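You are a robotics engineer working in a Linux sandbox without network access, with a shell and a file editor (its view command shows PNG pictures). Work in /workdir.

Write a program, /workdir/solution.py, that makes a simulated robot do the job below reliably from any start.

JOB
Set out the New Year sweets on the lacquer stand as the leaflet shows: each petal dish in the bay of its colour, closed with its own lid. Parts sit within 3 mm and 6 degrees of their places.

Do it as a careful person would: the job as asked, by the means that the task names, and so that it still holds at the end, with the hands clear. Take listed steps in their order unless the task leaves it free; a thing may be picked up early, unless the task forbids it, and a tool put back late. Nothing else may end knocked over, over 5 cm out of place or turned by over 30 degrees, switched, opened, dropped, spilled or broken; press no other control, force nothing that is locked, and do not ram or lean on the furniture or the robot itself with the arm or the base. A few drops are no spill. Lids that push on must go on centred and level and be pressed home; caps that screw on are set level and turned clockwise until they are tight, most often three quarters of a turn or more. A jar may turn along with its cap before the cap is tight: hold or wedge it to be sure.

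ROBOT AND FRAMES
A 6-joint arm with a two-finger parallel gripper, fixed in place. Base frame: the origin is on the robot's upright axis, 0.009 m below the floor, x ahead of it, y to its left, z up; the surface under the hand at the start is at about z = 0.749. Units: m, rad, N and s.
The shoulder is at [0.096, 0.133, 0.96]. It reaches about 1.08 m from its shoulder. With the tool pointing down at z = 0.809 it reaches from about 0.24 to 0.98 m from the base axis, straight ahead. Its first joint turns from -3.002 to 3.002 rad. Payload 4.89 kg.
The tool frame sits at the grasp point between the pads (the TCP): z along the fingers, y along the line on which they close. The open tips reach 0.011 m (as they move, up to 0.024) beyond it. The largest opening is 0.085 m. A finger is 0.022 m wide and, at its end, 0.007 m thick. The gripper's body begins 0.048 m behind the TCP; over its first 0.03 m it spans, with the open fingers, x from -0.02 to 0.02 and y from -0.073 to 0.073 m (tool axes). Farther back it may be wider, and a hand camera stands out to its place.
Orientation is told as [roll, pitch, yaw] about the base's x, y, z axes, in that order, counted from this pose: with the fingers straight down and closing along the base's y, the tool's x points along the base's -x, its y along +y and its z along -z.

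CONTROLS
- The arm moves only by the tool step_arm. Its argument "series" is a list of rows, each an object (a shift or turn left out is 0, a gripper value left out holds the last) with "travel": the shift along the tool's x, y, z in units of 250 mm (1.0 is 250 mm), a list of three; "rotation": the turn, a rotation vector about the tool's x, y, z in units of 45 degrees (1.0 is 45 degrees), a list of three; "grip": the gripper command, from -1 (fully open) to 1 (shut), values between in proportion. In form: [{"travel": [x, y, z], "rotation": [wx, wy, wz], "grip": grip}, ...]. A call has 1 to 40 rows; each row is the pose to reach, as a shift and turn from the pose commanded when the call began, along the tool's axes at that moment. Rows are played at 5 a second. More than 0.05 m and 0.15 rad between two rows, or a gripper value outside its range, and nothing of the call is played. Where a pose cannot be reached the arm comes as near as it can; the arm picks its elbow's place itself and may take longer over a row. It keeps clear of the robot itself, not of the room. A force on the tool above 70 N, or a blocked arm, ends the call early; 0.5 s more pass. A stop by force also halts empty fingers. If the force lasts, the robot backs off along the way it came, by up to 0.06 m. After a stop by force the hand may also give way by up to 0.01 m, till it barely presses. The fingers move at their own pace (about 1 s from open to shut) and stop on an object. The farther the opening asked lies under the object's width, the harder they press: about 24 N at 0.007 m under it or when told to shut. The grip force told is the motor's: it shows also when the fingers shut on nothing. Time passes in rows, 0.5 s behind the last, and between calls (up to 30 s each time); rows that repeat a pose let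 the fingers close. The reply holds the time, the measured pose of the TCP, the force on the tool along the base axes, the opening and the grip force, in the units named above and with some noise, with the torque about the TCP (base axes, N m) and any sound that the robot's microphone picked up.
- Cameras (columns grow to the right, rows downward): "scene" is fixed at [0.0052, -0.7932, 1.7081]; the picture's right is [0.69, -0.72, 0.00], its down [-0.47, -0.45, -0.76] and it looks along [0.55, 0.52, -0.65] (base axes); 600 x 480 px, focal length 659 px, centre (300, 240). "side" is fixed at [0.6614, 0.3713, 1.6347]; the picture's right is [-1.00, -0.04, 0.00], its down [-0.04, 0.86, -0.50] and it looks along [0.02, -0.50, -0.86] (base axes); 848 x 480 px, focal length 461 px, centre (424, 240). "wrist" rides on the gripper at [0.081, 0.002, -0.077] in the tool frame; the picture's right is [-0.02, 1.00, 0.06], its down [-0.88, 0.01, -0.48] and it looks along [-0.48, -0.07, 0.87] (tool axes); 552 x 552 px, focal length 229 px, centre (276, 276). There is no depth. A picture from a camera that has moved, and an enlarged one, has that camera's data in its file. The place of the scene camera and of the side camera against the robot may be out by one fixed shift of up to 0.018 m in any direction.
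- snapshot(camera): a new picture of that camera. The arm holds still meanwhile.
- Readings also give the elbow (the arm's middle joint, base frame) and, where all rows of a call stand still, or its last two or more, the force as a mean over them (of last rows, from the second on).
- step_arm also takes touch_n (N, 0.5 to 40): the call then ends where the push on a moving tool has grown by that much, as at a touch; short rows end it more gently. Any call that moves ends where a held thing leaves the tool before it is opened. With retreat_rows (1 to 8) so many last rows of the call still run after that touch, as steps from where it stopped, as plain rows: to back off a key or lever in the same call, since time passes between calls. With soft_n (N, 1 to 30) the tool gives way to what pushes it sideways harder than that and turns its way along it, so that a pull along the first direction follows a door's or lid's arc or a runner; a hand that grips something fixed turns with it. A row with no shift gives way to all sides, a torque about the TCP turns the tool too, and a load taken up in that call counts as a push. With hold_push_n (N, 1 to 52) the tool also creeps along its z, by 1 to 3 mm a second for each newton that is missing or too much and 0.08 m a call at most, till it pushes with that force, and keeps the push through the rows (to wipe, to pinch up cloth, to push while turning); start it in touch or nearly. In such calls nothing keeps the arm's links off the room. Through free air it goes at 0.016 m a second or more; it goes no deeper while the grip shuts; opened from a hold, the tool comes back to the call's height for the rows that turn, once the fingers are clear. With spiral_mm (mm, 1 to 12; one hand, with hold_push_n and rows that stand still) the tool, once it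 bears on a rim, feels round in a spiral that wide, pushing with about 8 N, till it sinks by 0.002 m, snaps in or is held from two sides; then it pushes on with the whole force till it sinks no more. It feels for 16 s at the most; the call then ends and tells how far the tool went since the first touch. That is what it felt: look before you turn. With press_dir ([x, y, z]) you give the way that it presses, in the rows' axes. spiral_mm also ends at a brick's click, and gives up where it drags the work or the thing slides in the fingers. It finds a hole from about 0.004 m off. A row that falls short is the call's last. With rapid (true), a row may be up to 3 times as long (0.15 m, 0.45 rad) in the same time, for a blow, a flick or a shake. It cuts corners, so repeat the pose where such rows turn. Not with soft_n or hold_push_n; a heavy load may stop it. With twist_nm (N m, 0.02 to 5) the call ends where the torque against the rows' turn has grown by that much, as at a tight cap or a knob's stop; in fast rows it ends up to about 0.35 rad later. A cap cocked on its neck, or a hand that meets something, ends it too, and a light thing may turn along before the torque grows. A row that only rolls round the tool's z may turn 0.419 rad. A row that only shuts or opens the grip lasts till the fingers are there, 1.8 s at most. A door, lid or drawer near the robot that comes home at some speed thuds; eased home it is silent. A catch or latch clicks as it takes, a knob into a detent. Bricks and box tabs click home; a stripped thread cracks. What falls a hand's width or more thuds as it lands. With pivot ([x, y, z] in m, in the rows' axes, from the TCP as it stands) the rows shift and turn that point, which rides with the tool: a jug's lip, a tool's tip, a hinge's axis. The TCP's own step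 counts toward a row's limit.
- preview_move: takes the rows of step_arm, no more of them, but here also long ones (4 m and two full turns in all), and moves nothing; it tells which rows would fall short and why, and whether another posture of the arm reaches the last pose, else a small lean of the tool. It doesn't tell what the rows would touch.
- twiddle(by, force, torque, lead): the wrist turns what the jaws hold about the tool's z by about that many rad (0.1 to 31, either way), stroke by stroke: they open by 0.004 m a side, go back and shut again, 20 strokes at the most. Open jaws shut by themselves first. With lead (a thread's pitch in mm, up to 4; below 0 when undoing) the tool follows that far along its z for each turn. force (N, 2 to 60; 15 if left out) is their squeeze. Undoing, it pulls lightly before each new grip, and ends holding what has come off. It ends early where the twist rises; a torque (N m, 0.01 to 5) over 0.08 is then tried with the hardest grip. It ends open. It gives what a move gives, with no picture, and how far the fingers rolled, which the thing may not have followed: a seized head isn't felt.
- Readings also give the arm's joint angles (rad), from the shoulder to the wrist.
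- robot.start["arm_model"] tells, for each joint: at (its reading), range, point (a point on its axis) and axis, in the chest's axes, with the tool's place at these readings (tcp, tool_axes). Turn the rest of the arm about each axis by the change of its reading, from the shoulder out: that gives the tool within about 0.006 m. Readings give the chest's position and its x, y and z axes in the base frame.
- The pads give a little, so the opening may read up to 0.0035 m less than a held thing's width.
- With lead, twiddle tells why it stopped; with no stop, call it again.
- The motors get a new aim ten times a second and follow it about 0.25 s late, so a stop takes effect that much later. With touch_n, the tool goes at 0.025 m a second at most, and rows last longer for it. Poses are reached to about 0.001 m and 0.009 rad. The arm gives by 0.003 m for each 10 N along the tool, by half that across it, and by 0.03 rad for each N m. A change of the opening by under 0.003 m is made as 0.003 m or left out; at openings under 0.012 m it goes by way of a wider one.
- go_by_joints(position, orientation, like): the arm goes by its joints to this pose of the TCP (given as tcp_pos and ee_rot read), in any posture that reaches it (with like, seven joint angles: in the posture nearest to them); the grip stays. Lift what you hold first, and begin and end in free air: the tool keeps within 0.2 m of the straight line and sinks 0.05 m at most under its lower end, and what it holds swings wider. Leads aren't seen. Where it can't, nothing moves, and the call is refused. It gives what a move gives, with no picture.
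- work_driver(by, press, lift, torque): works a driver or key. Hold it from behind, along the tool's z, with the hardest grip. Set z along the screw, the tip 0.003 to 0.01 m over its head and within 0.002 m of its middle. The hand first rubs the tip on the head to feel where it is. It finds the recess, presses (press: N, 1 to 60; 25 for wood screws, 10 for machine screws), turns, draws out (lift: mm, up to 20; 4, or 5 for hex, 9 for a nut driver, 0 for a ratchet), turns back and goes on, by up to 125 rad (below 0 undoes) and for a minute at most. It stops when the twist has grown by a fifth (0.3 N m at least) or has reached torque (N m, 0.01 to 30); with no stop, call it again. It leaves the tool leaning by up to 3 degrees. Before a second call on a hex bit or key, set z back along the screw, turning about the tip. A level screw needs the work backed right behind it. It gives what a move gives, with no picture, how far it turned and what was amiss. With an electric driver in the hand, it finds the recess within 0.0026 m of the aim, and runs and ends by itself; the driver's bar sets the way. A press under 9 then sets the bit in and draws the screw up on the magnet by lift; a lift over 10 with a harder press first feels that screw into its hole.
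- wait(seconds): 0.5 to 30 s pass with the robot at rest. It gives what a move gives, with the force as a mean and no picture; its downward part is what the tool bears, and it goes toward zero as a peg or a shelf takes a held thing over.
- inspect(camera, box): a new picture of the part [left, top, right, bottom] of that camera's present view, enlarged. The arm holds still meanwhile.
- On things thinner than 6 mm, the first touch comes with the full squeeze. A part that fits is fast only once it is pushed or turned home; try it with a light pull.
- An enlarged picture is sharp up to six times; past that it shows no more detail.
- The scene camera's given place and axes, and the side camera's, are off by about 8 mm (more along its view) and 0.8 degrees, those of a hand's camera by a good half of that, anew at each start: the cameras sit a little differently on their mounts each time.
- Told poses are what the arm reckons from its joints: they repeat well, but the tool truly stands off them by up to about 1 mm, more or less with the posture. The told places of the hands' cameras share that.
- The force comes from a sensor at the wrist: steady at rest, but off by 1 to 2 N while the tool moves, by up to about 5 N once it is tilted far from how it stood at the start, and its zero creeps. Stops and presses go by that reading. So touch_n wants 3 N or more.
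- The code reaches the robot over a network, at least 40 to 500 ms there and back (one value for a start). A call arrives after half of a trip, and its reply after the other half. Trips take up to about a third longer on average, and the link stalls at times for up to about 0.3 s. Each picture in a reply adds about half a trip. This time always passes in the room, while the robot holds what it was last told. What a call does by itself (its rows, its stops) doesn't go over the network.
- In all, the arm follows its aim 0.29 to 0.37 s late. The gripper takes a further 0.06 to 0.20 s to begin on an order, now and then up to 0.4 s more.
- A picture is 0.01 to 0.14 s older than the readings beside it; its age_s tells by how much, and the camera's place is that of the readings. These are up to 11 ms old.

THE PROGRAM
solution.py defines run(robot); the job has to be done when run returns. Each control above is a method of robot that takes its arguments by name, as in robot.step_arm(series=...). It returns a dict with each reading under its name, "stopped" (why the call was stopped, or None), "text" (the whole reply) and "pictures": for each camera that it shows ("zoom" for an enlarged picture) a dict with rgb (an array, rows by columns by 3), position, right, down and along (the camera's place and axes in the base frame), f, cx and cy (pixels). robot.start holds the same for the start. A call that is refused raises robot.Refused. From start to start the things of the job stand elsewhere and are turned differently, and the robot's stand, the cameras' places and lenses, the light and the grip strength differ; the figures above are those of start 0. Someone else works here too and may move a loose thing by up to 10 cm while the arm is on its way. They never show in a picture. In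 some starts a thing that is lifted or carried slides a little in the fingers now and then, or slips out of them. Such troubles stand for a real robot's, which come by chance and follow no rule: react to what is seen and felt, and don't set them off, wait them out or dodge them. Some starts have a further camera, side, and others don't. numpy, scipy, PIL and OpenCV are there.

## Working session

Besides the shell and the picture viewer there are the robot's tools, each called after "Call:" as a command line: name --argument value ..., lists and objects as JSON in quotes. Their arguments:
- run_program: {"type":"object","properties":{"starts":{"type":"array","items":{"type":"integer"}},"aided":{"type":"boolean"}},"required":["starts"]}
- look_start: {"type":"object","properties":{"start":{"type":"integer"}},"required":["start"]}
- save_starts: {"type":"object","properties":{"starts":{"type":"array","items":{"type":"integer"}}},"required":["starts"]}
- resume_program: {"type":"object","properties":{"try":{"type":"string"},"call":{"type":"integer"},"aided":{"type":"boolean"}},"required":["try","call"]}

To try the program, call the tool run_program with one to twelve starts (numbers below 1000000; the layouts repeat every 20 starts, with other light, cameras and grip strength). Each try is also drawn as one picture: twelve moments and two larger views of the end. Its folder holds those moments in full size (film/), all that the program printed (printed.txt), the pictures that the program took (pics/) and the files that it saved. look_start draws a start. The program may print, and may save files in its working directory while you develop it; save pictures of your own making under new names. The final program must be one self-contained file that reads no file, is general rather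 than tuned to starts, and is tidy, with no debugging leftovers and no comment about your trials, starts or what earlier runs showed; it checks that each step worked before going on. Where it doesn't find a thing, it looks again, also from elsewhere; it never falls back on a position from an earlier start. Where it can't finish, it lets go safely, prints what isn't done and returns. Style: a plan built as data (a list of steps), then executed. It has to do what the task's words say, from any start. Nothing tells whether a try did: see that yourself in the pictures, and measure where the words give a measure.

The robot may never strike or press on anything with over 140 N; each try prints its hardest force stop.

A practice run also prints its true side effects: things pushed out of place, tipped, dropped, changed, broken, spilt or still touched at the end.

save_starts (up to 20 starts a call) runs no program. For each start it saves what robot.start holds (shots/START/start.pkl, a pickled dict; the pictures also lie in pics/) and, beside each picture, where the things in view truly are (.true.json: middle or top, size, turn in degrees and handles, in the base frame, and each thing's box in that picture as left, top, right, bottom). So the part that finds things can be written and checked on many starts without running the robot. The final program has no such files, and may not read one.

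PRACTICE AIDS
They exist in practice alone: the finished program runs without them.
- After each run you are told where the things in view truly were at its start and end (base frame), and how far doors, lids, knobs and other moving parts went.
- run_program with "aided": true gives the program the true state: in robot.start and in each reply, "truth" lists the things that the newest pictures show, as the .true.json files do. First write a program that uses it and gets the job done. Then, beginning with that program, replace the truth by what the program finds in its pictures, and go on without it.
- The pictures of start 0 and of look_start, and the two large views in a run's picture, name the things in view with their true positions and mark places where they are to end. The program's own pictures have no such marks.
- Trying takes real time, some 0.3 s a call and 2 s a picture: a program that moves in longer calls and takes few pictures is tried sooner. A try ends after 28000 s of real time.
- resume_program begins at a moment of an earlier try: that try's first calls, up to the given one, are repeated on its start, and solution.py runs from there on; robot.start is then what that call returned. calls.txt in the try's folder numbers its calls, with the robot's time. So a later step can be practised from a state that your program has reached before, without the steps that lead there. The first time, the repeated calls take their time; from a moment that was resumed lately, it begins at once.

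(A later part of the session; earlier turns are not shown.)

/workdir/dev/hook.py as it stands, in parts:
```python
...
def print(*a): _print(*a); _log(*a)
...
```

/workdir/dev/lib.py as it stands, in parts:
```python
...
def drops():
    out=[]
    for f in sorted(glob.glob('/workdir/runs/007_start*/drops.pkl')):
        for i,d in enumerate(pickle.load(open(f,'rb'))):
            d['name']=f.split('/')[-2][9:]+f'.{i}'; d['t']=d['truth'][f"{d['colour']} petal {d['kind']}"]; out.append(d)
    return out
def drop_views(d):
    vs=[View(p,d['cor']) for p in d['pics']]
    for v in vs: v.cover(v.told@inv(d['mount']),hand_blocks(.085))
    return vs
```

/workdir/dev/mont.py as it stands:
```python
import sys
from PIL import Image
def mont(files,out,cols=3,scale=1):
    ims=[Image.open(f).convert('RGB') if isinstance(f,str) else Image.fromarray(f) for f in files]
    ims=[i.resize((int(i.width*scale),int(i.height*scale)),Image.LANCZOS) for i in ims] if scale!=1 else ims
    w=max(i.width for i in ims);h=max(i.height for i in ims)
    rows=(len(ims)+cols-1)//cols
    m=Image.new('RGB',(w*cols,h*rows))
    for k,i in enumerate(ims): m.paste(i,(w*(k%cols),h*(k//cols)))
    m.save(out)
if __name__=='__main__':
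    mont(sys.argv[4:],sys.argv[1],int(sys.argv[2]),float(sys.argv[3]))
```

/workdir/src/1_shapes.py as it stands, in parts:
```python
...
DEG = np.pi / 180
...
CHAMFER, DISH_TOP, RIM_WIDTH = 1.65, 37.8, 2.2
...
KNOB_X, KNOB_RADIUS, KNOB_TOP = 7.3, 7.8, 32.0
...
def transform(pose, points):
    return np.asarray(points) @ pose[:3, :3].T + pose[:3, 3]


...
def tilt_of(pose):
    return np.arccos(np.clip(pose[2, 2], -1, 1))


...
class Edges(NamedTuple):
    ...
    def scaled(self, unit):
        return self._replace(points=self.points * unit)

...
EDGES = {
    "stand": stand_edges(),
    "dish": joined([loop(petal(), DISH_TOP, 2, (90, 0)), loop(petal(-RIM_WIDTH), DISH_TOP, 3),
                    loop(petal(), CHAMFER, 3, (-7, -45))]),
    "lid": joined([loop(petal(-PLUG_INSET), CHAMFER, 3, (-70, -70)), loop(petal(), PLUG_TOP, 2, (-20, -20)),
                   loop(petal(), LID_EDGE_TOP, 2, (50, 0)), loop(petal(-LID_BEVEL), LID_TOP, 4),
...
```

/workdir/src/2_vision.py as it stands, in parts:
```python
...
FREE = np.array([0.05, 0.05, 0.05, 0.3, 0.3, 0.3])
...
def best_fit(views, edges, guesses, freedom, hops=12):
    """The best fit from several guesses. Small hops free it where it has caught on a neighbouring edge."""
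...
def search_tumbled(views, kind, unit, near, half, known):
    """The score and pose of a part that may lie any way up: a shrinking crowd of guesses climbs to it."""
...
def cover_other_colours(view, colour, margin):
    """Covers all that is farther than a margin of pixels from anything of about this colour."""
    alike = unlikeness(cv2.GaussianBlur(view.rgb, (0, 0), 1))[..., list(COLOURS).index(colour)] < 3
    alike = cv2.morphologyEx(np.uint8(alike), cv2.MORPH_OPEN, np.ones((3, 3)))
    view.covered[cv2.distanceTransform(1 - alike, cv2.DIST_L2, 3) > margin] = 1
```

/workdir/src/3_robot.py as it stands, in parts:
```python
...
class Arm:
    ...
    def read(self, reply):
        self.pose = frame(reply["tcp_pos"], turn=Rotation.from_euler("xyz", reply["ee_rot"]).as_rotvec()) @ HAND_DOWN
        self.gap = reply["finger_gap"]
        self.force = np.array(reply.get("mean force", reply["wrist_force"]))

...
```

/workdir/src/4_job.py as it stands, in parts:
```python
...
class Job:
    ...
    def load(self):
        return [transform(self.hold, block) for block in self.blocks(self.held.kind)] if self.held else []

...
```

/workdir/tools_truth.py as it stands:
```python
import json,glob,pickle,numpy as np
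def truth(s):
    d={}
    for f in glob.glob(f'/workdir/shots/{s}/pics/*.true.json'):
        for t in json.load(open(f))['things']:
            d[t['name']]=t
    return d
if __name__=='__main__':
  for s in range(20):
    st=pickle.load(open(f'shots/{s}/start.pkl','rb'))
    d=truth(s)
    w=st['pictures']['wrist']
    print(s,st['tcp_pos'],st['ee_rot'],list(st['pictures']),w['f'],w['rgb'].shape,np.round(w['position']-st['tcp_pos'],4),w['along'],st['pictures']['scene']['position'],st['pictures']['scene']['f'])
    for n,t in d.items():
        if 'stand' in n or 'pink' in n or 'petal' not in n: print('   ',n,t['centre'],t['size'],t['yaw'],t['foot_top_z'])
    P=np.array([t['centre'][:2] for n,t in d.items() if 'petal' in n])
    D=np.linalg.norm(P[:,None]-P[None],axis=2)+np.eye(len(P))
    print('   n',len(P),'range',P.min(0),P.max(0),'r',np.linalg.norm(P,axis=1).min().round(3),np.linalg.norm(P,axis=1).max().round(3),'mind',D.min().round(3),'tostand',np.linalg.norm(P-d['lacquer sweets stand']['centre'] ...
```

View /tmp/a.png

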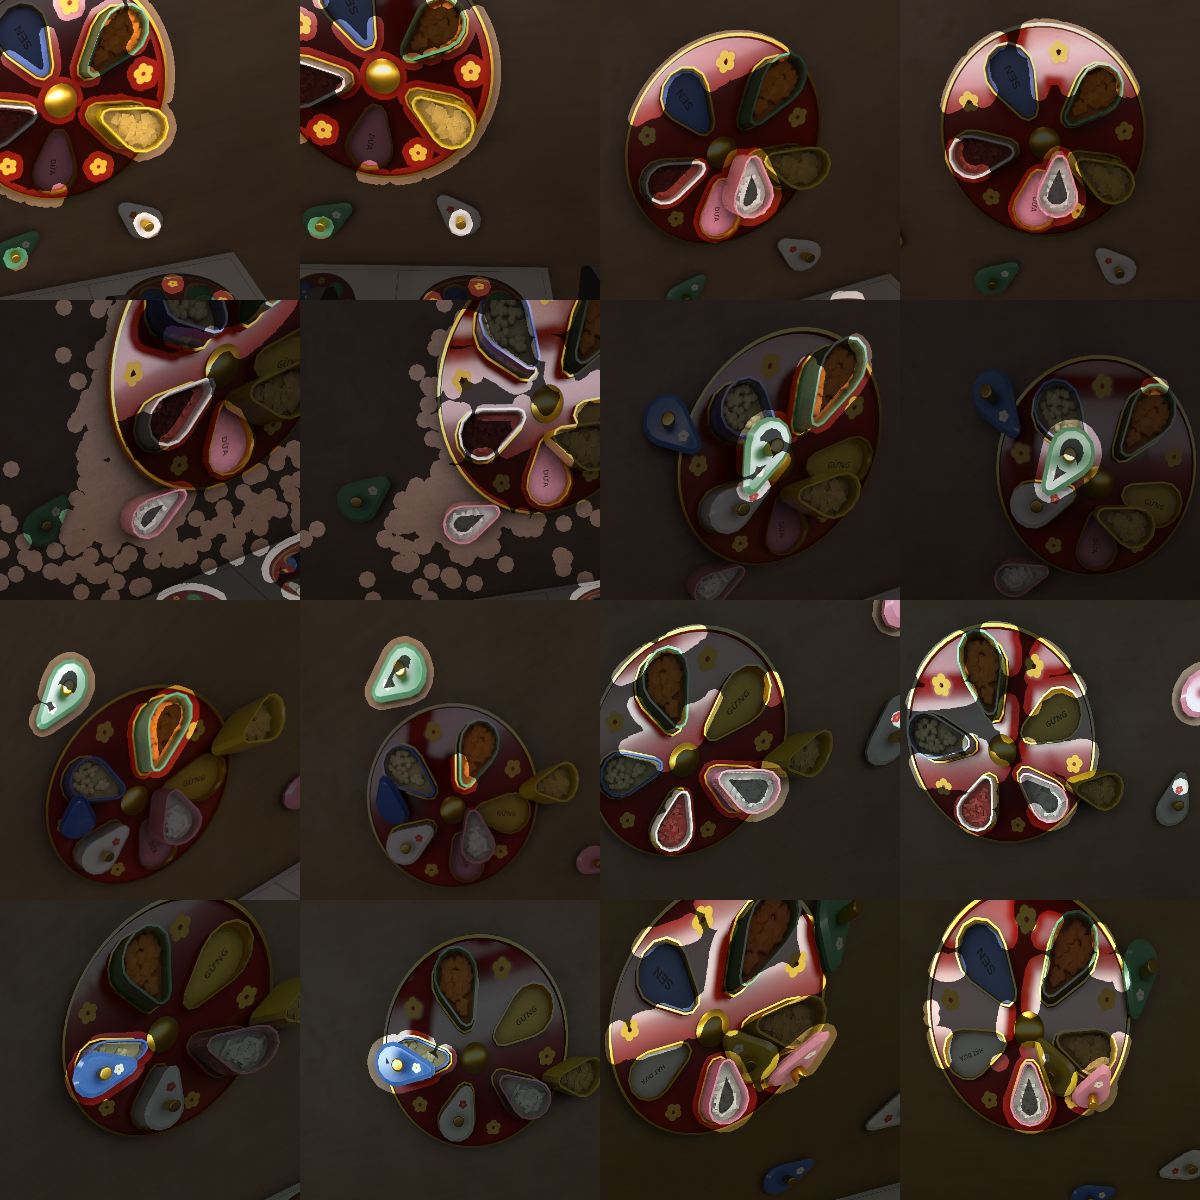

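```bash
cd /workdir && cat > dev/t_tum.py <<'E'
import os; os.environ['OMP_NUM_THREADS']=os.environ['OPENBLAS_NUM_THREADS']='1'
exec(open('/workdir/dev/lib.py').read()); cv2.setNumThreads(1)
from multiprocessing import Pool
D=[d for d in drops() if d['name'] not in('4.1','7.0')]; FIT=pickle.load(open('/workdir/dev/fitted.pkl','rb'))
_sp=slanted_petals
def slanted_petals(v,*a):
    if not hasattr(v,'pet'): v.pet=_sp(v,*a)
    return v.pet
def f(i):
    d=D[i]; t=time.time(); vs=drop_views(d); u=d['unit']
    for v in vs: cover_other_colours(v,d['colour'],16)
    c=np.array([0,0,(DISH_TOP if d['kind']=='dish' else KNOB_TOP)/2*u]); tc=np.array(d['t']['centre'])
    th=[('stand',d['stand'])]+[(k,P) for k,_,P in d['known']]+[(e['kind'],FIT[e['name']]) for e in D[:i] if e['name'].split('.')[0]==d['name'].split('.')[0]]
    K=lambda th:np.vstack([transform(P,EDGES[k].points*u) for k,P in th])
    sc,pose=search_tumbled(vs,d['kind'],u,d['spot'],.18,K(th))
    fit=best_fit(vs,EDGES[d['kind']].scaled(u),[pose],FREE)
    s=f"{d['name']} {d['kind']} {d['colour']} sc {sc:.2f} sup {fit.support:.2f} err {norm(transform(fit.pose,c)-tc)*1e3:.1f} tilt {tilt_of(fit.pose)/DEG:.0f}/{d['t']['tilt']}"
    if i%2==0:
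        sc2,p2=search_tumbled(vs,d['kind'],u,d['spot'],.18,K(th+[(d['kind'],fit.pose)])); s+=f" absent {sc2:.2f} {best_fit(vs,EDGES[d['kind']].scaled(u),[p2],FREE).support:.2f} {norm(transform(p2,c)-tc)*1e3:.0f}"
    return s
if __name__=='__main__':
    print('\n'.join(Pool(2).map(f,range(len(D)))))
E
time python3 dev/t_tum.py
```

```text
10.0 lid blue sc 0.38 sup 0.54 err 1.3 tilt 29/29 absent 0.16 0.53 3
10.1 lid green sc 0.34 sup 0.62 err 0.7 tilt 26/26
10.2 lid yellow sc 0.45 sup 0.62 err 1.5 tilt 1/0 absent 0.22 0.38 91
10.3 lid pink sc 0.45 sup 0.57 err 2.0 tilt 13/13
11.0 lid blue sc 0.57 sup 0.83 err 0.7 tilt 0/0 absent 0.18 0.59 191
11.1 lid green sc 0.38 sup 0.54 err 0.6 tilt 141/140
11.2 lid yellow sc 0.48 sup 0.65 err 1.7 tilt 129/129 absent 0.21 0.34 122
11.3 lid pink sc 0.57 sup 0.68 err 1.3 tilt 1/0
12.0 dish yellow sc 0.45 sup 0.80 err 1.5 tilt 11/11 absent 0.22 0.45 43
12.1 dish pink sc 0.47 sup 0.94 err 1.7 tilt 179/0
12.2 lid green sc 0.40 sup 0.61 err 1.3 tilt 106/105 absent 0.22 0.40 59
13.0 dish yellow sc 0.48 sup 0.88 err 1.7 tilt 180/0
13.1 dish pink sc 0.55 sup 0.85 err 0.8 tilt 179/0 absent 0.22 0.83 6
13.2 lid blue sc 0.55 sup 0.80 err 1.5 tilt 20/20
13.3 lid green sc 0.45 sup 0.79 err 1.5 tilt 8/8 absent 0.19 0.35 113
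14.0 dish yellow sc 0.51 sup 0.79 err 0.7 tilt 24/24
14.1 dish pink sc 0.52 sup 0.83 err 2.2 tilt 179/0 absent 0.24 0.79 3
14.2 lid blue sc 0.44 sup 0.45 err 0.6 tilt 141/141
14.3 lid green sc 0.60 sup 0.80 err 0.9 tilt 1/0 absent 0.21 0.53 7
17.0 dish yellow sc 0.47 sup 0.79 err 0.4 tilt 28/28
17.1 dish pink sc 0.44 sup 0.87 err 1.5 tilt 170/10 absent 0.22 0.88 3
17.2 lid blue sc 0.48 sup 0.86 err 1.5 tilt 0/0
17.3 lid green sc 0.44 sup 0.72 err 1.2 tilt 40/40 absent 0.18 0.34 147
4.0 lid blue sc 0.54 sup 0.75 err 0.9 tilt 28/29
4.2 lid yellow sc 0.52 sup 0.75 err 0.6 tilt 32/32 absent 0.22 0.38 81
4.3 lid pink sc 0.54 sup 0.73 err 1.2 tilt 30/31
6.0 lid green sc 0.52 sup 0.73 err 0.9 tilt 26/26 absent 0.19 0.65 89
6.1 lid yellow sc 0.44 sup 0.73 err 0.3 tilt 37/37
6.2 lid pink sc 0.32 sup 0.67 err 1.1 tilt 50/49 absent 0.18 0.47 86
7.1 lid green sc 0.34 sup 0.72 err 1.4 tilt 24/24
7.2 lid yellow sc 0.44 sup 0.69 err 1.1 tilt 42/42 absent 0.22 0.47 80
7.3 lid pink sc 0.46 sup 0.81 err 1.9 tilt 0/0
9.0 lid blue sc 0.52 sup 0.61 err 0.7 tilt 0/0 absent 0.21 0.40 153
9.1 lid green sc 0.41 sup 0.71 err 0.9 tilt 48/47
9.2 lid yellow sc 0.60 sup 0.95 err 1.2 tilt 1/0 absent 0.20 0.44 101
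9.3 lid pink sc 0.49 sup 0.81 err 0.8 tilt 11/11
real	8m5.001s
user	13m48.526s
sys	0m22.393s
```

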